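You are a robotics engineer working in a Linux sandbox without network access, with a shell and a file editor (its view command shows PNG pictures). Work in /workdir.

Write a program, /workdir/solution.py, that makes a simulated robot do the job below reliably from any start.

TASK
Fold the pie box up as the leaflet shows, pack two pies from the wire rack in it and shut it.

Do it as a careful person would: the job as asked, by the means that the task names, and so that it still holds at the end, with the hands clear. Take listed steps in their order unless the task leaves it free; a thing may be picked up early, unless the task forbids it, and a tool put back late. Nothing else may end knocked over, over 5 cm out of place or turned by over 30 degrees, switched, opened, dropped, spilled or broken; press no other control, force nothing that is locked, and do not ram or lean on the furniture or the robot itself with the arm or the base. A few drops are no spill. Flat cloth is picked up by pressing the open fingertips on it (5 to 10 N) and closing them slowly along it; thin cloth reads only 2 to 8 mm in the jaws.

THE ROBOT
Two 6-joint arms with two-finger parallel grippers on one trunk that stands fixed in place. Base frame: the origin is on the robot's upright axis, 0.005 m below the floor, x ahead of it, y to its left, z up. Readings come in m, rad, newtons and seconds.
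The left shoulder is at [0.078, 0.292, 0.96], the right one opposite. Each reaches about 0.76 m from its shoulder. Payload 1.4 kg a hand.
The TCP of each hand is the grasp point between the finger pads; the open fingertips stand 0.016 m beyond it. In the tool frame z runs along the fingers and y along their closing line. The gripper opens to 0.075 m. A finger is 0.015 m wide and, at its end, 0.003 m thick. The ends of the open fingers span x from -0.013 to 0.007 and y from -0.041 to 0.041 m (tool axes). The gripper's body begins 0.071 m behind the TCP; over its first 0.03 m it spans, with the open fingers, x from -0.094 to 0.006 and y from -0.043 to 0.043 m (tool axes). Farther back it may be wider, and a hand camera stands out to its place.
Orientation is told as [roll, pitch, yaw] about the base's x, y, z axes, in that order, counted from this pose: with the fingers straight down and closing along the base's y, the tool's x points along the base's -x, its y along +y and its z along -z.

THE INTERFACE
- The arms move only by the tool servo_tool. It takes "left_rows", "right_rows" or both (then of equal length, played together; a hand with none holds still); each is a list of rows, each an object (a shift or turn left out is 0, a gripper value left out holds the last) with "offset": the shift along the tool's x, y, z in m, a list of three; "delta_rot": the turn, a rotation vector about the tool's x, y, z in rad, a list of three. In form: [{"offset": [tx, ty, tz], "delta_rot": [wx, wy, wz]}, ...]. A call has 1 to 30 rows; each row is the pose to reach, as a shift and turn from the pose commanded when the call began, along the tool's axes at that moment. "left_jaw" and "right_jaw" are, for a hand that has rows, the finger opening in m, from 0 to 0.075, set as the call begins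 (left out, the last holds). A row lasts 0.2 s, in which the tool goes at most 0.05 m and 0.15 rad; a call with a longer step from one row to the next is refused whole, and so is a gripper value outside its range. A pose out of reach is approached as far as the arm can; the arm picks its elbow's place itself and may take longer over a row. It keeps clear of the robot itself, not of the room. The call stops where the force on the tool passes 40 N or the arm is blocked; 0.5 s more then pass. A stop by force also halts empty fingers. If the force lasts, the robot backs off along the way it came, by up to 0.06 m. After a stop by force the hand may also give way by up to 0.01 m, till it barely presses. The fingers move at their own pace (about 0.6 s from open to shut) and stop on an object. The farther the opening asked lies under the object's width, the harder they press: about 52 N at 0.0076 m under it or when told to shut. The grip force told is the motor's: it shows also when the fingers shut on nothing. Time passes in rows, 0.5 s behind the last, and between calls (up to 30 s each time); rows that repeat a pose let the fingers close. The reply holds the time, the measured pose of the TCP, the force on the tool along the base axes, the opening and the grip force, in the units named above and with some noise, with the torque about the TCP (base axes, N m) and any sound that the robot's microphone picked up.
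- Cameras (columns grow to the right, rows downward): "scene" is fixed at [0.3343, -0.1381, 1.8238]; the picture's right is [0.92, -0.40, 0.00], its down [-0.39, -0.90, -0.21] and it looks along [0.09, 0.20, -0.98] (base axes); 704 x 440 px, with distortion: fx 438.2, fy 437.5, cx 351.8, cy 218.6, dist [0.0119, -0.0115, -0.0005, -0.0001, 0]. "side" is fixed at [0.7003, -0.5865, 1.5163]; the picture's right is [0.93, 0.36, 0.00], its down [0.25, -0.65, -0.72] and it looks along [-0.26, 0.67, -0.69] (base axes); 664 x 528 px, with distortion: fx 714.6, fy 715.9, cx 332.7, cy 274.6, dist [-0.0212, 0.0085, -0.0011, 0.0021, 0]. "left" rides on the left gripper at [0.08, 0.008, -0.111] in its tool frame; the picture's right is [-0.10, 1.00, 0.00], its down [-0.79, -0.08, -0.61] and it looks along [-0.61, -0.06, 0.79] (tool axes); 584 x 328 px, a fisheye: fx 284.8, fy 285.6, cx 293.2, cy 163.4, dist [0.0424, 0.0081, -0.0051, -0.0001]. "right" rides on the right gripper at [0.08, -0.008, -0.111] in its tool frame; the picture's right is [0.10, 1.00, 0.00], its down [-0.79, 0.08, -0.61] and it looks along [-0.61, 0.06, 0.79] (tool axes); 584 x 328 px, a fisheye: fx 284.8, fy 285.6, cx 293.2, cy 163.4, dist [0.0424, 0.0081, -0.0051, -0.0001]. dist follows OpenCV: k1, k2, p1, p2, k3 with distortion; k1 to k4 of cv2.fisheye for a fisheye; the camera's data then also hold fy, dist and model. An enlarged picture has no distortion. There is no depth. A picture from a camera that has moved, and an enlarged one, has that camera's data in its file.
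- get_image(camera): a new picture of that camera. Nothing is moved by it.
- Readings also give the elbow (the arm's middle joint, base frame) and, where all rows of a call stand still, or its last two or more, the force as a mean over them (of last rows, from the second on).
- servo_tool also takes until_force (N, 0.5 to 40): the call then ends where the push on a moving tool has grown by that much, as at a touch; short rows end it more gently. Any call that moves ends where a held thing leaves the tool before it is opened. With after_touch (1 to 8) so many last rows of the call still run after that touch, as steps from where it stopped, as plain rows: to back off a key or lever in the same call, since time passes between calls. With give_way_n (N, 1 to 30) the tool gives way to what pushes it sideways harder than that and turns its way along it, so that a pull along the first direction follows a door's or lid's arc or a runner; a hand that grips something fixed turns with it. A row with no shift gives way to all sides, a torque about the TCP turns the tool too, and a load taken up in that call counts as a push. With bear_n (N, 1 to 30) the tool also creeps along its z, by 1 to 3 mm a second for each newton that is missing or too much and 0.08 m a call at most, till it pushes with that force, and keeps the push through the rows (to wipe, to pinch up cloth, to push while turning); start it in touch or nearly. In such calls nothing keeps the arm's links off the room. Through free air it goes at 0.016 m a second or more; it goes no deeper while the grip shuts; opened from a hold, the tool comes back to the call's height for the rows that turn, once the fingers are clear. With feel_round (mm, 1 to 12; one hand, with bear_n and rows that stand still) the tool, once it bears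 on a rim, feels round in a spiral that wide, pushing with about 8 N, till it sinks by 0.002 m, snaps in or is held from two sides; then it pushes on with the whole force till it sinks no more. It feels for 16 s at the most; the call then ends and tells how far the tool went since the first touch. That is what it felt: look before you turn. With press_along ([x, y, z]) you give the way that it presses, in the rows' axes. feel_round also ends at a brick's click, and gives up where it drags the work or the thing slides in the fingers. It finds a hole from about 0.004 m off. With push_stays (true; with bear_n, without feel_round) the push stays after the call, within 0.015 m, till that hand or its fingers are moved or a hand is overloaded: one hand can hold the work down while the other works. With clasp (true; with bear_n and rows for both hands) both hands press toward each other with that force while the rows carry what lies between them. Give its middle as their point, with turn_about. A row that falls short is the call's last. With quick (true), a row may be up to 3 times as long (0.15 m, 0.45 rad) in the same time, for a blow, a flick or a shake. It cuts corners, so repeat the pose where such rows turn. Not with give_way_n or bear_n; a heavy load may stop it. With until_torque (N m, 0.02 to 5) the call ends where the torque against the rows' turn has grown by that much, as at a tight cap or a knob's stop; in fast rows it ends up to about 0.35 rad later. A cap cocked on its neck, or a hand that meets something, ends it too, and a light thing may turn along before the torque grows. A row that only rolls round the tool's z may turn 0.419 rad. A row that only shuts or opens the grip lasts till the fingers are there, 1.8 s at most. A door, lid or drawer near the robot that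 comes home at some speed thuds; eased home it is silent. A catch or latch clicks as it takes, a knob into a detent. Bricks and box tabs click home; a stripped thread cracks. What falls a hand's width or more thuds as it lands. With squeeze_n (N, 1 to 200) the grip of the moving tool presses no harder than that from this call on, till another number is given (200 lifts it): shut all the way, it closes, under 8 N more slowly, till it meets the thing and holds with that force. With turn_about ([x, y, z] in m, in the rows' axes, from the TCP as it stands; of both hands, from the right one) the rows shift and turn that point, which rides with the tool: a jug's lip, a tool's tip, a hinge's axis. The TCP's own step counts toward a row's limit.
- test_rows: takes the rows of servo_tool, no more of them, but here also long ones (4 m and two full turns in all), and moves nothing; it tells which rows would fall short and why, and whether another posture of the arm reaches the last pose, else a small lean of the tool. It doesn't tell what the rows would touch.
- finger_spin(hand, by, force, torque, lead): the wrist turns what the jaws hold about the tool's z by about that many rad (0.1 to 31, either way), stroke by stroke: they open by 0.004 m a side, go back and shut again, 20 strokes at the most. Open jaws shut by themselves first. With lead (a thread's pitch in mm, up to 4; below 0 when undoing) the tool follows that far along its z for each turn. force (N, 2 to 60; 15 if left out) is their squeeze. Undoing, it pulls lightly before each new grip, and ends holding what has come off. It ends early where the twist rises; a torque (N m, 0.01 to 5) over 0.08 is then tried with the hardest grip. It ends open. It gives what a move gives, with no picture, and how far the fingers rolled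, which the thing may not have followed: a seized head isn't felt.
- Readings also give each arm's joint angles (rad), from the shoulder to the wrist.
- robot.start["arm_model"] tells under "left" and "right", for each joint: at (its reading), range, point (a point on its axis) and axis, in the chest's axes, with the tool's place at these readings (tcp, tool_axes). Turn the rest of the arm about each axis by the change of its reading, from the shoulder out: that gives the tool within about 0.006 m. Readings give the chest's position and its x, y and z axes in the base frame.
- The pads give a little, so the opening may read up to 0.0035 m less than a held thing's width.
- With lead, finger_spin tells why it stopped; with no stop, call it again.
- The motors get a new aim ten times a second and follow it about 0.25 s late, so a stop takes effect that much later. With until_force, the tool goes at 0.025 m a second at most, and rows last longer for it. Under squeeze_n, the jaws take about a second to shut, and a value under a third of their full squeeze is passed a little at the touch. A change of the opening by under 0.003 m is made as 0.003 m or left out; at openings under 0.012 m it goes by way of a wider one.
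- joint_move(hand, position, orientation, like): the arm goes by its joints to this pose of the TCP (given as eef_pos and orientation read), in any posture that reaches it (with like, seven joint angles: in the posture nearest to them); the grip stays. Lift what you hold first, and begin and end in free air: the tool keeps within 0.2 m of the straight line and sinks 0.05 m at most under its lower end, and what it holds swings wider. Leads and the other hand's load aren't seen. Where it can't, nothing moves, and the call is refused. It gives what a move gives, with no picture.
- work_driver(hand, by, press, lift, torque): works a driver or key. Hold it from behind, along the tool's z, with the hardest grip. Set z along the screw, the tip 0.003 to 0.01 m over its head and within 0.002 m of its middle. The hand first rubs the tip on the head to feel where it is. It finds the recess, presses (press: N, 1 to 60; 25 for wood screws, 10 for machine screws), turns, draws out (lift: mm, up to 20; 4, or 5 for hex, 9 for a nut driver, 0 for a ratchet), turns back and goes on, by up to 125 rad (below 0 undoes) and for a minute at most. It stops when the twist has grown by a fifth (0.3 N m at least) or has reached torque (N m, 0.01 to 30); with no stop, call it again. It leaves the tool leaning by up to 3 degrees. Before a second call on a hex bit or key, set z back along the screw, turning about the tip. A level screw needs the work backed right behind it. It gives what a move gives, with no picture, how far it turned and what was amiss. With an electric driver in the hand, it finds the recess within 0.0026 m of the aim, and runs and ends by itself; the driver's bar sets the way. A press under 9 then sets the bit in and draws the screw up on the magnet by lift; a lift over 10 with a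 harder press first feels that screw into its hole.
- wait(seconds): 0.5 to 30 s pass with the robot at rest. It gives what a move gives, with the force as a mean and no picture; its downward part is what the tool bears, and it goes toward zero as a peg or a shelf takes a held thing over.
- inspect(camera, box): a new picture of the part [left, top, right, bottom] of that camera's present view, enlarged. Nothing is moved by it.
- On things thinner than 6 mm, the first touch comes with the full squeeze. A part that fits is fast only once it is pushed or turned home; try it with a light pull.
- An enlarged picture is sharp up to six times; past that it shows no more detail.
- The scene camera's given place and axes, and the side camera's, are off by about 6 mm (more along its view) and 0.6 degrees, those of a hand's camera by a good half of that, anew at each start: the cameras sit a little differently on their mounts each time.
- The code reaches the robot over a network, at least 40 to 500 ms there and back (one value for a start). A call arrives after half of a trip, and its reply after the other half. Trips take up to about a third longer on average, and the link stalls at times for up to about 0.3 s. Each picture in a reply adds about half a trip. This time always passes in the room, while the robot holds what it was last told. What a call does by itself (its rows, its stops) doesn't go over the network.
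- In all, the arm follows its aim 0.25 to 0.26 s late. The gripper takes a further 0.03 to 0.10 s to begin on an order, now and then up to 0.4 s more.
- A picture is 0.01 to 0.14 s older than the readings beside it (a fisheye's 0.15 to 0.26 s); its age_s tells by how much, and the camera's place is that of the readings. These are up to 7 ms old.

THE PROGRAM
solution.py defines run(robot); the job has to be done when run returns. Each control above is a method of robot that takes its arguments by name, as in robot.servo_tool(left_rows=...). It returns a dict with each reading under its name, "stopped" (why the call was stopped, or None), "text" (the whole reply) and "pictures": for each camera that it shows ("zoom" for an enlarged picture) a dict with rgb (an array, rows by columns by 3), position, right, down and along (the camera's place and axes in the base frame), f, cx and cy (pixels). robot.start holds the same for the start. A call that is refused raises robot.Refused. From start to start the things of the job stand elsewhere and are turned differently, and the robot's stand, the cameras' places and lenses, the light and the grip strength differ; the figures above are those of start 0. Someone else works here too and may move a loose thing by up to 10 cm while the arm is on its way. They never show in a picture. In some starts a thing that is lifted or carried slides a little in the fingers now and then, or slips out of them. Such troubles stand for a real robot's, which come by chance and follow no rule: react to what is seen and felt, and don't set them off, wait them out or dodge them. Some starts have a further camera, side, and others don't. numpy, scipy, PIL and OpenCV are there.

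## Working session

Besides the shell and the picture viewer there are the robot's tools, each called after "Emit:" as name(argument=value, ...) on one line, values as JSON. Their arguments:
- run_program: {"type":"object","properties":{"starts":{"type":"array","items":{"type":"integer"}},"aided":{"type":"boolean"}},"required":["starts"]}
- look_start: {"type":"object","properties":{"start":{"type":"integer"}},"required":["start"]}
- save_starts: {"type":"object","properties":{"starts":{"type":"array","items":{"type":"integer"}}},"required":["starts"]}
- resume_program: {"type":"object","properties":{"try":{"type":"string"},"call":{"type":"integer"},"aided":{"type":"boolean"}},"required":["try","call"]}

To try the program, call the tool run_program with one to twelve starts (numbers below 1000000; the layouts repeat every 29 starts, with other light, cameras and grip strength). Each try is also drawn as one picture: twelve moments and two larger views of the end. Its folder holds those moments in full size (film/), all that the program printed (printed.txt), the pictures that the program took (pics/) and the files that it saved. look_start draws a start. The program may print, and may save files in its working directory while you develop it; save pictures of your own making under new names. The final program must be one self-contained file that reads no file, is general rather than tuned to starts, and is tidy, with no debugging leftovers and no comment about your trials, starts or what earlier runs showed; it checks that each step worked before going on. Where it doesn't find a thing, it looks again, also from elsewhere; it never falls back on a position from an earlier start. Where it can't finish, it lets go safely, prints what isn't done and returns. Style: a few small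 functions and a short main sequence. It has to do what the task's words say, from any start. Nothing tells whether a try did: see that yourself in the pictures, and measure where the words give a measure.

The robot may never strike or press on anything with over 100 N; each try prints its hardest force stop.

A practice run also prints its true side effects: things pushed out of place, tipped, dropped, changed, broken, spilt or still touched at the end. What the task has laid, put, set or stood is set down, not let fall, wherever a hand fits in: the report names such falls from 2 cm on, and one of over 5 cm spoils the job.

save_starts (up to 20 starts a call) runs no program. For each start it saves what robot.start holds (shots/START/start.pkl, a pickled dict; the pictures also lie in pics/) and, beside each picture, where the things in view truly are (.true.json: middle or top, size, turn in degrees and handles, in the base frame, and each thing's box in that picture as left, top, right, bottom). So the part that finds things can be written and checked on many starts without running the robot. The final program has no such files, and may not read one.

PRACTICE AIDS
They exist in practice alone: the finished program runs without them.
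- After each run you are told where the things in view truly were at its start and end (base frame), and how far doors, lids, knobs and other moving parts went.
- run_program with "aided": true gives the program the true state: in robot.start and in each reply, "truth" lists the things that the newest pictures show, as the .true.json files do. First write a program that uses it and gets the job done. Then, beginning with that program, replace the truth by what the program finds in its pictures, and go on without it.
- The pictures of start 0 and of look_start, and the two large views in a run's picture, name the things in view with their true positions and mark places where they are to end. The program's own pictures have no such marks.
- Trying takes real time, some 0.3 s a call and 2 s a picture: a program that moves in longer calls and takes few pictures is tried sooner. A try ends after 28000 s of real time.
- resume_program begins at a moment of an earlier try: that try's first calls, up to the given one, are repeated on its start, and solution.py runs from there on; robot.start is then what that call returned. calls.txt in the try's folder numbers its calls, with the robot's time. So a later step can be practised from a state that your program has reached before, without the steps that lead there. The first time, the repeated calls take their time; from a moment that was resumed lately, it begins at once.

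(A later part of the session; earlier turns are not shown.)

```bash
cd /workdir && cat lg.sh && for n in 2 5 16 23 24 25 26; do echo "== $n"; grep -E "TROUBLE|EXC|END" runs/079_start$n/log.txt | cut -c1-220; done
```

```text
# usage: lg.sh RUN START [from-regex]
f=runs/$1_start$2/log.txt
awk -v p="${3:-.}" '$0~p{f=1} f' $f | grep -v '^force\|^over\|^way.*None' | sed 's/ \[0 0 0\] -\?0\/0 |/ |/; s/-0\//0\//; s/| |/|/; s/the commanded pose is now the measured.*//; s/\.0,/,/g' | cut -c1-${W:-150} | awk '/^==/{printf "\n%s ",$0;next}{printf "%s; ",$0}'; echo
== 2
EXC Trouble('it did not stay as it should') [('run', 1827), ('main', 1833), ('tidy_up', 1705), ('attempt', 1654)]
END [('-10 31 16', 0), ('-12 -33 16', 0)] LS90 RS90 LF90 LB90 RB90 FW89 WT91 BW88 LID95 FL84 LW90 RW90 RF90 IW88
== 5
TROUBLE out of reach c1147 [2 0 0] 0/0 | |e[0 0 1] w0 P[0 0 -1] |e[-1 0 2] w0 P[0 0 -1]
TROUBLE out of reach c1165 [2 0 0] -0/0 | |e[2 0 0] w0 P[0 0 0] |e[1 0 -1] w0 P[0 0 1]
TROUBLE out of reach c1183 [2 0 0] -0/0 | |e[0 0 -1] w0 P[0 0 1] |e[1 1 1] w0 P[0 0 -1]
TROUBLE out of reach c1201 [2 0 0] -0/0 | |e[0 0 -1] w0 P[0 0 1] |e[0 0 -2] w0 P[0 0 1]
TROUBLE out of reach c1219 [2 0 0] -0/0 | |e[0 0 1] w0 P[0 0 -1] |e[-1 2 2] w0 P[0 0 -1]
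TROUBLE out of reach c1237 [2 0 0] -0/0 | |e[1 1 -1] w0 P[0 0 1] |e[0 0 -1] w0 P[0 0 1]
EXC RuntimeError('enough') [('run', 1827), ('main', 1833), ('pack_pies', 1699), ('attempt', 1643), ('rep', 1789)]
END [('283 285 28', 1), ('286 197 27', 1)] LS89 RS89 LF90 LB90 RB90 FW89 WT90 BW28 LID-1 FL59 LW92 RW90 RF90 IW89
== 16
TROUBLE out of reach c1025 [1 0 0] 0/0 | |e[1 1 0] w0 P[0 0 0] |e[1 1 2] w0 P[0 0 -2]
TROUBLE out of reach c1043 [1 0 0] 0/0 | |e[1 1 -1] w0 P[0 0 0] |e[1 1 -1] w0 P[0 0 0]
TROUBLE out of reach c1061 [1 0 0] 0/0 | |e[1 1 0] w0 P[0 0 0] |e[1 1 -1] w0 P[0 0 0]
TROUBLE out of reach c1079 [1 0 0] 0/0 | |e[-1 2 2] w0 P[0 0 -1] |e[1 2 -1] w0 P[0 0 0]
TROUBLE out of reach c1097 [1 0 0] 0/0 | |e[0 1 1] w0 P[0 0 -1] |e[1 2 2] w0 P[0 0 -1]
TROUBLE out of reach c1115 [1 0 0] 0/0 | |e[-1 1 -1] w0 P[0 0 1] |e[0 1 0] w0 P[0 0 0]
EXC RuntimeError('enough') [('run', 1827), ('main', 1833), ('pack_pies', 1699), ('attempt', 1643), ('rep', 1789)]
END [('181 258 26', 0), ('244 197 26', 0)] LS89 RS89 LF90 LB90 RB90 FW89 WT91 BW25 LID0 FL54 LW91 RW90 RF90 IW88
== 23
TROUBLE stopped in row 9 (left hand): the force on the tool passed its limit at 40 N (the readings are from after the stop); the commanded pose is now the measured one c409 [-1 -3 0] -0/0 |RS12 |e[-1 0 0] w55 P[0 0 0] |e
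TROUBLE in look the box can't be made out c772 [415 260 -648] -178/161 | |e[0 0 1] w0 P[0 0 0] |e[0 -1 2] w0 P[0 0 -1]
EXC Trouble("the box can't be made out") [('run', 1827), ('main', 1833), ('close_front', 1679), ('attempt', 1652), ('look_at_box', 1068)]
END [('226 244 675', 1), ('275 317 676', 1)] LS89 RS89 LF90 LB92 RB92 FW90 WT81 IW98 BW0 LID-0 LW0 FL0 RW0 RF90
== 24
TROUBLE stopped in row 1 (left hand): the force on the tool passed its limit at 40 N (the readings are from after the stop); the commanded pose is now the measured one c598 [1 0 0] -0/0 |LS89 FW88 RF89 IW72 |e[0 0 0] w0 
TROUBLE the card did not give way as it should c651 [0 0 0] 0/0 | |e[-4 -5 -4] w0 P[0 -1 -17] |e[-12 1 24] w48 P[-7 5 -15]
TROUBLE the card did not give way as it should c684 [0 0 0] -0/0 | |e[-3 -5 -4] w0 P[0 -1 -17] |e[-12 0 24] w48 P[-8 5 -15]
EXC Trouble(Trouble('the card did not give way as it should')) [('run', 1827), ('main', 1833), ('close_front', 1679), ('attempt', 1654)]
END [('225 243 26', 0), ('228 331 26', 0)] LS88 RS86 LF88 LB91 RB92 FW52 WT57 BW-0 LID0 FL0 LW0 RW0 RF89 IW43
== 25
EXC Trouble('it did not stay as it should') [('run', 1827), ('main', 1833), ('raise_sides', 1663), ('attempt', 1654)]
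END [('204 217 27', 1), ('152 288 27', 1)] LS86 RS9 LF-13 RF0 LB-13 RB0 FW0 BW0 LID-0 FL0 LW0 RW0 WT0 IW-0
== 26
TROUBLE the pie has been moved c1161 [1 2 0] 0/0 | |e[1 0 6] w75 P[0 1 -1] |e[-1 1 -1] w0 P[0 0 1]
TROUBLE the pie has been moved c1185 [1 2 0] 0/0 | |e[-2 2 3] w75 P[0 0 -1] |e[0 0 1] w0 P[0 0 0]
TROUBLE the pie has been moved c1209 [1 2 0] 0/0 | |e[0 2 5] w75 P[0 1 -1] |e[0 1 2] w0 P[0 0 -1]
TROUBLE the pie has been moved c1233 [1 2 0] 0/0 | |e[-2 0 4] w75 P[0 0 -1] |e[-1 1 3] w0 P[0 0 -2]
TROUBLE the pie has been moved c1257 [1 2 0] 0/0 | |e[-3 3 6] w75 P[0 2 -1] |e[-1 0 -1] w0 P[0 0 1]
TROUBLE the pie has been moved c1281 [1 2 0] 0/0 | |e[0 0 4] w75 P[0 1 -1] |e[0 1 2] w0 P[0 0 -2]
EXC RuntimeError('enough') [('run', 1827), ('main', 1833), ('pack_pies', 1699), ('attempt', 1643), ('rep', 1789)]
END [('-2 32 15', 0), ('19 232 26', 0)] LS89 RS89 LF90 RF90 LB91 RB91 FW89 WT90 IW89 BW24 LID-1 RW93 FL55 LW88
```

```bash
cd /workdir && wc s/*.py && cat s/i_main.py s/h_pies.py
```

```text
  110   384  3081 s/a_geo.py
  169  1236  9280 s/b_arm.py
   32   185  1374 s/c_cam.py
  135   952  7109 s/d_box.py
  256  1740 14754 s/e_rig.py
  378  2398 19105 s/f_see.py
  395  2723 20111 s/g_fold.py
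   88   488  3957 s/h_pies.py
  174   890  7384 s/i_main.py
 1737 10996 86155 total
# ---------------------------------------------------------------- the job

HANDY = np.array([385, 150, -85])      # x, y and heading at which both arms reach all of the box


def room(rig, frames, outline, feet, solids):
    """For each frame, how far a thing's outline there stays from other things, and its feet from the table's edge."""
    return np.minimum(clearance(place(frames, outline), 0, solids), place(inv(rig.brink) @ frames, feet)[..., 0].min(-1))


def spot_of(box):
    return np.r_[box.frame[:2, 3], (heading(box.frame[:, 0]) + 180) % 360 - 180]


def frame_at(rig, spots):
    return pose(rz(spots[..., 2]), spots * [1, 1, 0] + [0, 0, rig.box.frame[2, 3]])


def free_spots(rig, offset):
    """Places (x, y, heading) on a lattice to which the box can be slid, the handiest first. The flat blank isn't turned."""
    here = spot_of(rig.box)
    headings = np.arange(-121, -24, 12) + 12 * offset if standing_sides(rig.box) else here[2:]
    spots = grid(np.arange(310, 511, 25) + 25 * offset, np.arange(-90, 311, 40) + 40 * offset, headings)
    spots = spots[norm((spots - here) * [1, 1, 3], axis=1) > 16]
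    paths = frame_at(rig, np.linspace(here, spots, 12))
    outline, solids = Box(pose(), rig.box.angles).edges()[::8, 0], [COLUMN, *rig.obstacles()]
    gaps = room(rig, paths, outline, grid([-69, 69], [-82, 82], [0]), solids)
    lying = grid([-180 * (rig.box.angles["back wall"] < 15), 150 * (rig.box.angles["front wall"] < 15)], [0], [0])
    spots = spots[(gaps.min(0) >= min(gaps[0, 0], 5) - 3) & (np.minimum(gaps[-1], room(rig, paths[-1], outline, lying, solids)) > 12)]
    return spots[np.argsort(norm((spots - HANDY) / [35, 70, 16], axis=1) + norm((spots - here) / [100, 150, 40], axis=1))]


def easy_spot(rig, step, args):
    """Where the arms can do a step with ease; the box stays where it is unless that is much worse."""
    def cost(frame):
        trial = copy(rig)
        trial.box = Box(frame, rig.box.angles)
        with suppress(Trouble):
            return next(step(trial, *args))
        return np.inf
    least, goal, enough = cost(rig.box.frame) - 1.5, spot_of(rig.box), 1.5
    for spot in chain(*(free_spots(rig, offset) for offset in (0, 0.5))) if least > enough else []:
        there = cost(frame_at(rig, spot))
        if there < least:
            least, goal = there, spot
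        enough += 0.04 * (there < np.inf)
        if least < enough:
            break
    rep("way %.1f %s" % (least, goal if goal[0] % 0.5 == 0 else None), plain=True)
    return goal


def slide_box(rig, goal):
    """Bring the box to a spot, in legs that an arm can do in one grip."""
    for _ in range(8):
        here = spot_of(rig.box)
        way = (goal - here) * [1, 1, bool(standing_sides(rig.box))]
        if norm(way * [1, 1, 3]) < 15:
            return
        if standing_sides(rig.box):
            list(shift_box(rig, frame_at(rig, here + way / np.ceil(norm(way / [190, 190, 65])))))
        else:
            middle = rig.box.frame @ pose(at=[-45, 0, 0])
            drag(rig, middle, pose(at=way) @ middle, grid([-45, 0, 45, 85], [-45, 0, 45], [0]))
            rig.box = Box(pose(at=way) @ rig.box.frame, rig.box.angles)
        look_at_box(rig)


def attempt(rig, done, step, *args, tries=4, needed=True, looks=(look_at_box,)):
    """Repeat a step, looking again each time, until it is done. A step yields its cost before it moves anything."""
    reason = "it did not stay as it should"
    for _ in range(tries):
        if done():
            return
        try:
            rep("== %s %s" % (step.__name__, args), plain=True)
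            slide_box(rig, easy_spot(rig, step, args))
            list(step(rig, *args))
        except Trouble as trouble:
            rep("TROUBLE %s" % trouble, *HANDS, trouble=True)
            reason = trouble
            rig.let_go()
        for look in looks:
            try:
                look(rig)
            except Trouble as trouble:
                rep("TROUBLE in look %s" % trouble, *HANDS, trouble=True)
                rig.let_go()
                look(rig)
    if needed and not done():
        raise Trouble(reason)


def past(rig, name, angle):
    return lambda: rig.box.angles[name] > angle


def raise_sides(rig):
    for name in sorted(SIDES, key=lambda side: rig.box.hinge(side)[0, 3]):
        attempt(rig, past(rig, name, 74), crease, name, tries=12)
        attempt(rig, past(rig, name, 85), crease, name, tries=2, needed=False)


def fold_ears(rig):
    for angle, name in product((85, 76), EARS):
        attempt(rig, past(rig, name, angle), fold_in, name, tries=5)


def close_front(rig):
    def rolled():
        return rig.clicks > 1 or rig.box.angles["front wall"] > 78 and sum(rig.box.angles[name] for name in FRONT) > 235
    attempt(rig, past(rig, "front wall", 15), tip_box, "front wall", 55)
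    for last in (False, False, True):
        for name in () if rolled() else SIDES:
            attempt(rig, past(rig, name, 86), square_side, name, tries=1, needed=False)
        attempt(rig, rolled, roll_front, tries=1, needed=last)
    attempt(rig, lambda: rig.loose == LID, press_tabs)


def raise_lid(rig):
    """The wings' creases are broken in while the lid still lies: later the hands have no room for that."""
    for name in WINGS:
        attempt(rig, past(rig, name, 24), crease, name, tries=5, needed=False)
    attempt(rig, past(rig, "back wall", 28), tip_box, "back wall", 84)
    for name in WINGS:
        attempt(rig, past(rig, name, 84), fold_in, name, tries=5)
        attempt(rig, past(rig, name, 89), fold_in, name, tries=1, needed=False)
    attempt(rig, past(rig, "flap", 42), fold_flap)


def pack_pies(rig):
    looks = (look_at_box, look_at_pies)
    look_at_pies(rig)
    for count in (1, 2):
        attempt(rig, lambda: all(picking_cost(rig, pie) < 2.5 for pie in rig.pies), pull_rack, needed=False, looks=looks)
        attempt(rig, lambda: len(rig.packed) >= count, pack_pie, tries=6, looks=looks)
    with suppress(Trouble):
        tidy_up(rig)


def tidy_up(rig):
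    attempt(rig, lambda: rack_is_home(rig), return_rack, tries=3, looks=(look_at_box, look_at_rack))


def close_lid(rig):
    def shut():
        return rig.lid_home and rig.box.angles["back wall"] + rig.box.angles["lid"] > 173
    for count in range(5):
        attempt(rig, shut, shut_lid, tries=1, needed=count == 4)
        if shut():
            return
        for name in SIDES * (count > 0):
            attempt(rig, shut, square_side, name, tries=1, needed=False)
        for name in WINGS * (count == 2):
            attempt(rig, past(rig, name, 90), fold_in, name, tries=1, needed=False)
        attempt(rig, past(rig, "flap", 35), fold_flap, needed=False)


STAGES = {survey: "finding the things", raise_sides: "folding up the sides", fold_ears: "folding in the ears",
          close_front: "closing the front wall", raise_lid: "folding the back wall, wings and flap",
          pack_pies: "packing the pies", close_lid: "shutting the lid", tidy_up: "putting the rack back if it was pulled"}


def run(robot):
    rig, left = Rig(robot), dict(STAGES)
    try:
        for stage in STAGES:
            stage(rig)
            del left[stage]
    except (Trouble, robot.Refused) as trouble:
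        print(f"Stopped because {trouble}. Not done: {'; '.join(left.values())}.")
        rig.let_go()
    with suppress(Trouble):
        rig.approach()
# ---------------------------------------------------------------- packing

PITCHES = (0, 10, -10, 20, -20, 30, 40)


def pie_grip(frame, width, pitch, flip):
    return drawn_back(fingers(frame, (0, 0, 8), 0, width, pitch, flip), -13.5)


def picking_cost(rig, pie):
    plans = either(rig, lambda *way: [pie_grip(pie, 75, *way), raised(pie_grip(pie, 75, *way), 60)], PITCHES, FLIPS,
                   touching=("rack", 0, 1), dislike=upright)
    return plans[0].cost if plans else np.inf


def slide_rack(rig, goal):
    drag(rig, rig.rack, goal, grid([-84, -44, 0, 44, 84], range(-42, 43, 21), [2.5]), (0, 72), ("rack",))
    rig.rack, rig.pies = goal, [goal @ inv(rig.rack) @ pie for pie in rig.pies]


def pull_rack(rig):
    """Draw the rack toward the arms until they reach its pies."""
    shifts = grid(range(-280, 1, 20), range(-160, 261, 20), [0])
    paths = pose(at=np.multiply.outer(np.linspace(0, 1, 6), shifts)) @ rig.rack
    outline = rim(oblong(*RACK), 15)[:, 0]
    gaps = room(rig, paths, outline, outline, rig.box.solids() + rig.obstacles(["rack", 0, 1]))
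    shifts = shifts[gaps.min(0) >= min(gaps[0, 0], 20)]
    costs = [max(picking_cost(rig, pose(at=shift - 15 * unit(shift)) @ pie) for pie in rig.pies) + norm(shift) / 300 for shift in shifts]
    yield min(costs)
    if rig.rack_home is None:
        rig.rack_home = rig.rack
    slide_rack(rig, pose(at=shifts[np.argmin(costs)]) @ rig.rack)


def rack_is_home(rig):
    home = rig.rack_home
    return home is None or norm((rig.rack - home)[:3, 3]) < 40 and abs(home[:, 0] @ rig.rack[:, 0]) > cos(22)


def return_rack(rig):
    """Slide the rack back, stopping a finger's width short: at home it may be out of reach or stand on a mat."""
    yield 0
    short = pose(at=20 * unit((rig.rack - rig.rack_home)[:3, 3]))
    slide_rack(rig, short @ rig.rack_home @ pose(rz(180 * (rig.rack_home[:, 0] @ rig.rack[:, 0] < 0))))


def pack_pie(rig):
    """Take the nearer loose pie and set it down along a free side of the box."""
    index = np.argmin([norm(pie[:2, 3]) for pie in rig.pies])
    pie, side = rig.pies[index], -np.sign(rig.packed[0][1, 3]) if rig.packed else 1

    def bed(spin):
        return rig.box.frame @ pose(rz(spin), [-5, 33 * side, 9.5])

    def aims(spin, *way):
        take, put = pie_grip(pie, 75, *way), pie_grip(bed(spin), 58, *way)
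        over = [raised(aim, put.tool[2, 3] + 70 - aim.tool[2, 3]) for aim in (take, put)]
        return [take, *(put._replace(tool=tool) for tool in between(over[0].tool, over[1].tool, 6)), put]
    cost, plan = best([either(rig, aims, (90, -90), PITCHES, FLIPS, touching=("rack", index),
                              dislike=lambda spin, *way: upright(*way))])
    yield cost
    hand, (take, *over, put) = plan.hand, plan.aims
    come_to_box(rig, **{hand: over[0]._replace(width=75)})
    found, seen = find_pie(rig.view(hand), patch(pie, 30) + [0, 0, 5])
    askew, across, along = (inv(pie) @ found)[[0, 0, 1], [1, 3, 3]]
    rep("hover %.2f %.2f %.0f %.0f" % (seen, askew, across, along), plain=True)
    if seen < 0.45 or abs(askew) > 0.25 or max(abs(across), abs(along)) > 24:
        raise Trouble("the pie has been moved")
    take = pie_grip(pie @ pose(at=[across, 0, 0]), 75, *plan.way[1:])
    rig.move(hand, raised(take, 10), step=10)
    rig.move(hand, take, step=3)
    rig.grip(hand, 0, squeeze=4)
    rig.wait(1.5)
    rep("pie %.1f" % rig.reply[hand + "_grasp_force"], hand, snap=True)
    rig.way_back = [hand, take]
    for aims, step in ((over[:1], 12), (over + over[-1:], 20), ([raised(put, 10)], 10), ([put], 3)):
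        if not rig.has_pie(hand):
            raise Trouble("the pie is not in the jaws")
        rig.move(hand, *aims, step=step)
        rig.way_back[1:1] = aims[::-1]
    rig.way_back = None
    rep("set", hand, snap=True)
    rig.grip(hand, 58)
    rig.move(hand, over[-1], step=10)
    rig.packed.append(inv(rig.box.frame) @ bed(plan.way[0]))
    del rig.pies[index]
```

```bash
cd /workdir && cat s/g_fold.py
```

```text
# ---------------------------------------------------------------- folding

FLIPS = (1, -1)


def other(hand):
    return HANDS[hand == "left"]


def upright(pitch, *rest):
    return (pitch / 60) ** 2


def unsupported(rig, spot):
    """The cost of pressing on card at a spot: past the table's edge, that would tip the box off."""
    return TOO_TIGHT * np.exp((12 - place(inv(rig.brink), spot)[0]) / 8)


def holding_plans(rig, hand, xs):
    """Shut fingers that hold the blank down at a spot."""
    def aims(x, y, spin, roll, pitch):
        spot = place(rig.box.frame, [x, y, 0])
        aim = fingers(pose(rz(heading(spot - rig.arms[hand].foot) + 90 + spin), spot), (0, 0, 0), roll, 0, pitch, 1, -1)
        return [aim, raised(aim, 50)]
    return rig.plans(hand, aims, xs, (-35, 0, 35), (-90, -45, 0, 45, 90), (-35, -18, 0, 18, 35), (0, 15, 30), down=20,
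                     dislike=lambda x, y, spin, roll, pitch: (y / 150) ** 2 + (roll ** 2 + pitch ** 2) / 8000
                     + unsupported(rig, place(rig.box.frame, [x, y, 0])))


def steadying_plans(rig, hand):
    """Shut fingers that lie on the front wall's top with their slanted edge, leaning away from the lid."""
    def aims(y, spin, lean):
        point = np.array([-14.0, 0, 3.5])
        aim = Aim(rig.box.frame @ pose(rz(spin) @ DOWN @ ry(lean), [65, y, 53]) @ pose(at=-point), point, 0)
        return [aim, raised(aim, 40)]
    return rig.plans(hand, aims, (0, -25, 25), (0, -20, 20, -40, 40), (55, 48), touching=FRONT + EARS, down=20,
                     dislike=lambda y, spin, lean: (y / 80) ** 2 + (spin / 80) ** 2)


def either(rig, aims_of, *choices, **options):
    return sorted((plan for hand in HANDS for plan in rig.plans(hand, aims_of, *choices, **options)), key=lambda plan: plan.cost)


def hold_down(rig, plan, start, along=0, down=20):
    """One hand holds the box down while the other gets ready."""
    come_to_box(rig, **{other(plan.hand): start, plan.hand: raised(plan.aims[0], 12)})
    rig.press(plan.hand, plan.aims[0], (along, 0, -down))


def ease_off(rig, plan):
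    rig.move(plan.hand, plan.aims[0], plan.aims[0], raised(plan.aims[0], 15))


def lift_edge(rig, hand, aim, roll, *_):
    """One fingertip holds the flat card down; the other is squeezed against the edge and lifts it as the hand rolls."""
    rig.press(hand, aim(0, 0, -2.6, 72), (0, 0, -20), beside=aim(-2, 10, -2.6, 75))
    rig.grip(hand, 0, squeeze=8)
    rig.move(hand, *[aim(1 + 8 * part, 0, roll * part, 70.5 - 8 * part) for part in np.linspace(0, 1, 9)],
             push=(0, 0, -20), jaw=0, squeeze=16)
    rep("lifted", hand)
    rig.move(hand, *[aim(9, 3, roll - 2, rig.arms[hand].jaw)] * 2)
    rig.move(hand, aim(3, 10, roll - 7, 66), aim(0, 12, 0, 72), jaw=75)


def bend_edge(rig, hand, aim, roll, edge, length):
    """Span the panel from its crease to its edge and roll the hand."""
    rig.press(hand, aim(0, 0, -2.6, edge + 12), (0, 0, -11), beside=aim(-3, 10, -2.6, edge + 18))
    rig.move(hand, aim(3, 0, roll, rig.grip(hand, 0, squeeze=13)), push=(0, 0, -8), swing=0.08)
    rig.wait(2)
    rep("bent", hand)
    width = rig.arms[hand].jaw
    eased = max(0.62 * roll - 11 - 0.38 * np.degrees(np.arccos(min(width / length, 1))), 0)
    rig.move(hand, aim(3, 1, eased, width))
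    rig.move(hand, *[aim(width / 3 - 20, 8, eased, 60 + width / 4)] * 2, aim(width / 2 - 25, 12, 0, 75), jaw=75)


def overbend(rig, hand, aim, roll, *_):
    """One fingertip holds the card down inside while the other closes and pushes the panel far over."""
    rig.press(hand, aim(-2, 0, -2.6, 72), (0, 0, -16), beside=aim(0, 10, -2.6, 75))
    for width, inward in zip((64, 58, 52, 46, 40, 35, 30, 26), (0, 0, 0, 0, 0, 3, 6, 8)):
        rig.move(hand, aim(-inward, 0, roll, width), push=(0, 0, -22 - inward / 4), jaw=width, swing=0.07)
        rep("over", hand)
    rig.wait(6)
    rep("bent", hand)
    for width in (32, 40, 50, 62, 75):
        rig.move(hand, aim(0, 0, roll, width), push=(0, 0, -14), jaw=width)
    rig.move(hand, aim(4, 10, 0, 75))


def crease(rig, name):
    """Bend a panel of the lying blank a stage farther toward upright, with one hand."""
    hinge, length, angle = rig.box.hinge(name), rig.box.length(name), rig.box.angles[name]
    edge = length * cos(angle) + CARD * sin(angle)
    if angle < 7:
        stroke, foot, widths, rolls, after = lift_edge, edge - 71.3, (75, 60), [22.5], 10
    elif angle < 60:
        stroke, foot, widths, rolls, after = bend_edge, -5, (edge + 18, edge / 3), [48, 38, 28], min(angle + 24, 68)
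    else:
        stroke, foot, widths, rolls, after = overbend, max(-length - 10, edge - 69), (75, 8), [33], 87

    def aim(x, z, roll, width, *way):
        return fingers(hinge, (foot + x, 0, z), roll, width, *way or plan.way[1:], -1)

    def aims(roll, *way):
        return [aim(0, z, -3, widths[0], *way) for z in (15, 0)] + [aim(0, 0, roll, width, *way) for width in widths]

    def dislike(roll, pitch, flip):
        return (rolls[0] - roll) / 12 + abs(pitch) / 20 + unsupported(rig, place(hinge, [foot, 0, 0]))
    cost, plan = best([either(rig, aims, rolls, (0, -10, 10, 20, -20), FLIPS, touching=(name,), down=22, dislike=dislike)])
    yield cost
    come_to_box(rig, **{plan.hand: plan.aims[0]})
    stroke(rig, plan.hand, aim, plan.way[0], edge, length)
    rig.box = rig.box.folded({name: after})


def sprung(angle):
    """The angle that a crease keeps after it was held at this one."""
    return 0.63 * (angle - 14)


def pinch(box, name, grip, askew=0, width=3):
    """Jaws on the two faces of a panel.

    A grip tells how far from the crease and along it the fingers end, from which side they come, and which way round.
    """
    angle, (radius, along, side, flip) = box.angles[name], grip
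    return fingers(box.hinge(name), (radius * cos(angle), along, radius * sin(angle)), angle + askew - 90, width, side * flip, flip)


def drag(rig, frame, goal, spots, widths=(0,), touching=()):
    """Bear on a lying thing among these spots of it, well clear of the pies, and slide it over the table.

    It swings the less, the wider the fingertips stand and the better they go ahead of its middle.
    """
    way, steps = unit((goal - frame)[:3, 3]), through([frame, goal], 50, 0.2) @ inv(frame)
    things, spins = rig.obstacles(["rack"]), range(-90, 91, 15)
    holds = [*product(widths, spins, [0], (0, 15, 30, 40, 47, 53)), *product([0], spins, (-50, -35, -18, 18, 35, 50), (0, 30, 53))]

    def start(hand, spot, hold):
        spot, (width, spin, roll, pitch) = place(frame, spot), hold
        facing = pose(rz(heading(spot - rig.arms[hand].foot) + 90 + spin), spot)
        return fingers(facing, (0, 0, 0), roll, 0, pitch, 1, 1)._replace(width=width)

    def aims(*grip):
        aim = start(*grip)
        return [aim._replace(tool=tool) for tool in steps @ aim.tool]

    def dislike(hand, spot, hold):
        aim, reach = start(hand, spot, hold), frame[:3, :3] @ spot
        tips = place(inv(frame) @ aim.tool, aim.point + grid([0], [-aim.width / 2, aim.width / 2], [0]))
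        beyond = np.max(np.abs(tips) - np.abs(spots).max(0))
        lever = abs(np.cross(reach, way)[2]) + max(-reach @ way, 0) / 4
        gap = clearance(place(aim.tool, opened(TIP_BALLS, aim.width)), TIP_BALLS[:, 3], things)
        return (TOO_TIGHT * (beyond > 3) + np.exp((7 - gap) / 2) + np.log1p((lever / (10 + aim.width)) ** 2)
                + 1 + aim.tool[2, 2] - aim.width / 200)
    free = spots[clearance(place(frame, spots)[:, None], 0, things) > 6]
    _, plan = best(*([rig.plans(hand, aims, [hand], free, holds, touching=touching, down=12, dislike=dislike)] for hand in HANDS))
    hand, (first, *later, last), push = plan.hand, plan.aims, (4.5 * way - [0, 0, 10]) @ rig.box.frame[:3, :3]
    come_to_box(rig, **{hand: raised(first, 25)})
    rig.press(hand, first, (0, 0, -10))
    rig.move(hand, first, first, push=push)
    rig.move(hand, *later, last, last, push=push, step=8)
    rep("dragged", hand, snap=True)
    rig.move(hand, last, last, last)
    rig.move(hand, raised(last, 25))


def standing_sides(box):
    return [name for name in SIDES if box.angles[name] > 55]


def lead_box(rig, boxes, sides):
    """Take the box by one of these sides and lead it through these states.

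    That sets the side upright: a little inward while the front wall has to pass it, then a little outward for the wings.
    """
    def aims(name, *grip):
        angle = 86 if rig.loose == LID else min(rig.box.angles[name] + 15, 92)
        steps = [pinch(box.folded({name: angle}), name, (20, *grip)) for box in boxes]
        return [drawn_back(steps[0], 50)._replace(width=34), *steps, drawn_back(steps[-1], 50)]
    cost, plan = best([either(rig, aims, sides, (0, -20, 20), (0, 15, -15, 30, -30, 40, -40), FLIPS,
                              touching=SIDES, boxes=boxes[:1] + boxes + boxes[-1:])])
    yield cost
    back, *steps, away = plan.aims
    come_to_box(rig, **{plan.hand: back})
    rig.move(plan.hand, steps[0])
    rig.take(plan.hand)
    rig.move(plan.hand, *[raised(aim, 2) for aim in steps], steps[-1], step=10, swing=0.05)
    rep("led", plan.hand)
    rig.box = boxes[-1]
    rig.grip(plan.hand, 25)
    rig.move(plan.hand, away)


def square_side(rig, name):
    return lead_box(rig, [rig.box], [name])


def shift_box(rig, frame):
    return lead_box(rig, [Box(one, rig.box.angles) for one in through([rig.box.frame, frame], 40, 0.2)], standing_sides(rig.box))


def tip_box(rig, name, end):
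    """Tip the box over a wall's crease and back, so that the table folds that wall. The lying card needs room to slide."""
    hinge, angles = rig.box.hinge(name), np.linspace(0, end, round(end / 14))
    boxes = [Box(hinge @ pose(ry(angle)) @ inv(hinge) @ rig.box.frame, {**rig.box.angles, name: max(angle, sprung(end) - 5)})
             for angle in [*angles, end, end, *angles[::-1]]]
    for cost in lead_box(rig, boxes, SIDES):
        yield cost + np.exp(4 - clearance(rig.box.edges()[:, 0], 0, rig.obstacles()) / 6)


def turn_panel(rig, name, ends, grips, touching=()):
    """Take a panel by its faces and turn it about its crease while the other hand holds the box down.

    Jaws that start askew turn the panel as they shut, which spares the wrist some of the turn.
    """
    box, start = rig.box, rig.box.angles[name]
    spots = [-30, 0, 30] + [-200, -150, -95] * int(box.angles["back wall"] < 6) + [95, 152] * int(box.angles["front wall"] < 6)

    def aims(end, grip, askew, count=5):
        ready = pinch(box, name, grip, askew, 34 + 0.8 * askew)
        return [drawn_back(ready, 45), ready] + [pinch(box.folded({name: angle}), name, grip)
                                                 for angle in np.linspace(start + askew, end, count)]

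    def dislike(end, grip, askew):
        return ends.index(end) * 0.7 + grips.index(grip) / len(grips) / 3 + askew / 100
    askews = np.unique(np.clip([0, 25, 45], 0, max(105 - start, 0)))
    works = [rig.plans(hand, aims, ends, grips, askews, touching=(name, *touching), dislike=dislike) for hand in HANDS]
    cost, work, hold = best(*((work, steadying_plans(rig, other(hand)) if rig.packed else holding_plans(rig, other(hand), spots))
                              for hand, work in zip(HANDS, works) if work))
    yield cost
    (end, grip, askew), (back, ready, taken, *turned) = work.way, aims(*work.way, 10)
    hold_down(rig, hold, back, down=16)
    rig.move(work.hand, ready)
    rep("ready", work.hand, snap=True)
    rig.move(work.hand, taken, step=8, jaw=20 + askew / 4)
    rig.take(work.hand)
    rig.move(work.hand, *turned, swing=0.13)
    rig.wait(14 if name in WINGS else 3)      # the longer a crease is held, the less it springs back
    rep("turned", work.hand, snap=True)
    rig.box = box.folded({name: sprung(end)})
    eased = [pinch(box.folded({name: angle}), name, grip) for angle in np.linspace(end, max(sprung(end), start + askew), 9)]
    rig.move(work.hand, *eased, swing=0.14)
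    rig.grip(work.hand, 18)
    rig.move(work.hand, drawn_back(eased[-1], 45))
    ease_off(rig, hold)


def fold_in(rig, name):
    """Fold an ear or a wing so far over that it stays square; where the wrist can't turn that far, part of the way.

    Fingers whose wide side faces the crease have to lean away from it, and on a wing they would meet the flap.
    """
    up = int(np.sign(rig.box.hinge(name)[2, 1]))
    radius, along, last, touching = (46, 3, 160, ()) if name in EARS else (34, 8, 156, LID[1:3])
    sides = [(side, up) for side in (90, 80, 100, 75, 70, 110, 60)] + [(side, -up) for side in (75, 65, 85, 55) if name in EARS]
    return turn_panel(rig, name, [last] + [end for end in (135, 105) if sprung(end) > rig.box.angles[name] + 15],
                      [(radius, along * up, side * up, flip) for side, flip in sides], touching)


def fold_flap(rig):
    """The flap is left springy, so that it clamps the shut lid."""
    return turn_panel(rig, "flap", [104], list(product([20], [0], (0, 20, -20, 40, -40, 60, -60), FLIPS)))


# The upper fingertip (x, z), the hand's roll and its opening, from the front wall's crease.
ROLL_UP = [(120, 22, -35, 0), (90, 22, -40, 0), (76, 52, -45, 15), (57, 73, -45, 30), (34, 86, -45, 44), (12, 90, -45, 44),
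           (-3, 90, -43, 44), (-13, 83, -41, 44), (-17, 72, -39, 44), (-18, 62, -37, 44), (-18, 55, -36, 48),
           (-19, 50, -35, 48), (-20, 49, -35, 48), (-26, 53, -33, 54), (-33, 54, -30, 60), (-39, 52, -25, 66)]
ROLL_IN = [(-41, 46, -19, 66), (-41, 40, -13, 66), (-39, 33, -7, 66), (-36, 27, -3, 62), (-33, 21, 0, 57), (-29, 16, 0, 51),
           (-26, 14, 0, 45)]


def close_wall(rig, hand, aim, width):
    """Hard pinches walk the inner wall's tabs over the base to the slots."""
    for _ in range(10):
        rig.move(hand, aim, jaw=width)
        rig.move(hand, *[aim] * 6, jaw=0)
        rep("pinch", hand)
        if rig.arms[hand].jaw < 12:
            return
    raise Trouble("the front wall does not close")


def clinch(rig, hand, aim):
    """Close the double wall, then stroke it down in a light pinch until its tabs click."""
    for width, squeeze, down in ((28, 10, 19), (16, 7, 19), (16, 12, 24), (20, 10, 22)):
        close_wall(rig, hand, aim, width)
        rig.grip(hand, 0, squeeze)
        rig.move(hand, *[aim] * 12, push=(0, 0, -down))
        rep("stroked", hand)
        rig.move(hand, *[aim] * 3)
        if rig.clicks > 1:
            break
    rig.grip(hand, 75)


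def roll_front(rig):
    """A finger rolls the front wall up and the inner wall over the ears."""
    def aims(path, *way):
        return [fingers(rig.box.hinge("front wall"), (x, 0, z), roll, width, *way, -1) for x, z, roll, width in path]
    works = rig.plans("right", lambda *way: aims((ROLL_UP + ROLL_IN)[1::3], *way), (-10, 0, 10, 20, 30), FLIPS,
                      touching=FRONT + EARS[:2], dislike=upright)
    cost, work, hold = best([works, works and holding_plans(rig, "left", (-45, -32, -20))])
    yield cost
    steps = aims(ROLL_UP, *work.way)
    hold_down(rig, hold, drawn_back(steps[0], 25), down=19)
    rig.force(10, right=steps)
    rig.force(18, right=aims(ROLL_IN, *work.way))
    clinch(rig, "right", *aims([(-8, 16, 0, 10)], *work.way))
    rig.box = rig.box.folded(dict(zip(FRONT, (90, 80, 100))))
    ease_off(rig, hold)


def press_tabs(rig):
    """Close the double wall if its tabs have not clicked yet, then press on its top over each of them."""
    def aims(spin, lean, flip):
        wall = rig.box.hinge("front wall") @ pose(at=[-3.2, 0, 0])
        return [fingers(wall, (0, 0, 16), 0, 70, lean, flip)] + [
            fingers(wall @ pose(rz(spin), [0, y, 52]), (0, 0, 0), 0, 0, 0, flip) for y in (-40, 40)]
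    cost, plan = best([either(rig, aims, (90, -90, 50, -50), (0, -15, 15), FLIPS, touching=FRONT + EARS, down=22,
                              dislike=lambda spin, lean, flip: upright(lean) - abs(spin) / 90 + 1)])
    yield cost
    low, *tops = plan.aims
    if rig.clicks < 2:
        come_to_box(rig, **{plan.hand: low})
        clinch(rig, plan.hand, low)
    come_to_box(rig, **{plan.hand: raised(tops[0], 15)})
    for aim in tops:
        rig.press(plan.hand, aim, (0, 0, -12))
        rig.move(plan.hand, aim, aim, push=(0, 0, -22))
        rep("tab", plan.hand)
        rig.move(plan.hand, aim, aim, raised(aim, 15))
    if rig.clicks > 1:
        rig.box = rig.seen = rig.box.folded(dict.fromkeys(FRONT + SIDES + EARS[:2], 90))
        rig.loose = LID


def behind(box, wall, name, radius, gap=CARD + 1):
    """A spot on the outer face of a panel, so far from its crease, as seen from the crease of a wall."""
    return place(inv(box.hinge(wall)) @ box.hinge(name) @ pose(ry(-box.angles[name])), [radius, 0, -gap])


def lid_pushers(box, *way):
    """One finger lifts the lid's end and bends the lid over; the other comes to lie behind the back wall."""
    hinge, sag, aims = box.hinge("back wall"), box.angles["lid"], []
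    swing = list(zip(np.linspace(box.angles["back wall"] - 6, 91, 7), [sag] * 7, np.multiply([115, 115, 107, 92, 74, 62, 62], sag < 25)))
    swing += [(91, sag, radius) for radius in (20, 40) if sag >= 25] + [(91, lid, 62) for lid in np.arange(56, min(sag + 6, 55), -8)[::-1]]
    for wall, lid, radius in swing:
        bent = box.folded({"back wall": wall, "lid": lid})
        upper = behind(bent, "back wall", "lid", radius)
        span = (behind(bent, "back wall", "back wall", 38, 0) - upper)[::2]
        aims.append(fingers(hinge, upper, max(heading(span), -25 - 0.55 * wall, -62), min(norm(span), np.clip(2 * wall - 90, 0, 74)), *way, -1))
    overhang = place(inv(hinge), box.edges()[:, 0])[:, 0].max() - place(inv(hinge) @ aims[0].tool, aims[0].point)[0]
    return [aims[0]._replace(tool=pose(at=hinge[:3, 0] * (overhang + 22)) @ aims[0].tool), *aims, drawn_back(aims[-1], 20)]


def flap_tuckers(box, *way):
    """One finger bends the flap in behind the front wall and rolls up out of the gap; the other takes the lid down."""
    def spot(name, radius, lid, flap=90):
        return behind(box.folded({"back wall": 90, "lid": lid, "flap": flap}), "front wall", name, radius)
    hinge = box.hinge("front wall")
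    bent = (64, 118, 30, -26)       # the angles of lid and flap, the finger's distance from the flap's crease, the hand's roll
    tuck = [*np.linspace((52, box.angles["flap"], 35, -30), bent, 8), *np.linspace(bent, (81, 110, 13, -13), 8)]
    return ([fingers(hinge, spot("flap", radius, lid, flap), roll, 40, *way, 1) for lid, flap, radius, roll in tuck]
            + [fingers(hinge, spot("lid", 88, lid), roll, 40, *way, -1) for lid, roll in ((81, -5), (81, 2), (85, 2), (90, 2), (95, 2))])


def shut_lid(rig):
    """The left hand brings the lid over while the right holds the box, then backs it while the right tucks it in."""
    box, leans = rig.box, range(-45, 46, 15)
    cost, left, right = best([
        rig.plans("left", lambda *way: lid_pushers(box, *way), leans, FLIPS, touching=LID + EARS, dislike=upright),
        rig.plans("right", lambda *way: flap_tuckers(box, *way), leans, FLIPS, touching=FRONT + EARS + LID, down=8, dislike=upright)])
    more, _, hold = best([[left], steadying_plans(rig, "right")])
    yield max(cost, more)
    (below, *steps, away), tucks = left.aims, right.aims
    hold_down(rig, hold, below, along=-5, down=18)
    rig.box = rig.seen = box.folded({"back wall": sprung(91), "lid": sprung(80)})
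    if rig.force(17, left=steps) > 11:
        raise Trouble("the wings do not go in")
    ease_off(rig, hold)
    rig.move("right", drawn_back(raised(hold.aims[0], 15), 70))
    rep("released %s" % (right.way,), "left", snap=True)
    rig.box = box.folded({"back wall": 90, "lid": 50})
    rig.travel({"right": rig.arms["right"].solve(drawn_back(tucks[0], 25).tool)}, right=tucks[0].width)
    rig.lid_home = rig.force(8, left=steps[-1:] * len(tucks), right=tucks) < 12
    rig.wait(15)
    rep("pressed", "right", snap=True)
    rig.box = box.folded(dict.fromkeys(LID, 89))
    rig.move("right", tucks[-1], raised(tucks[-1], 30), step=5)
    rig.move("left", away, step=5)
    rep("up", "left", snap=True)
```

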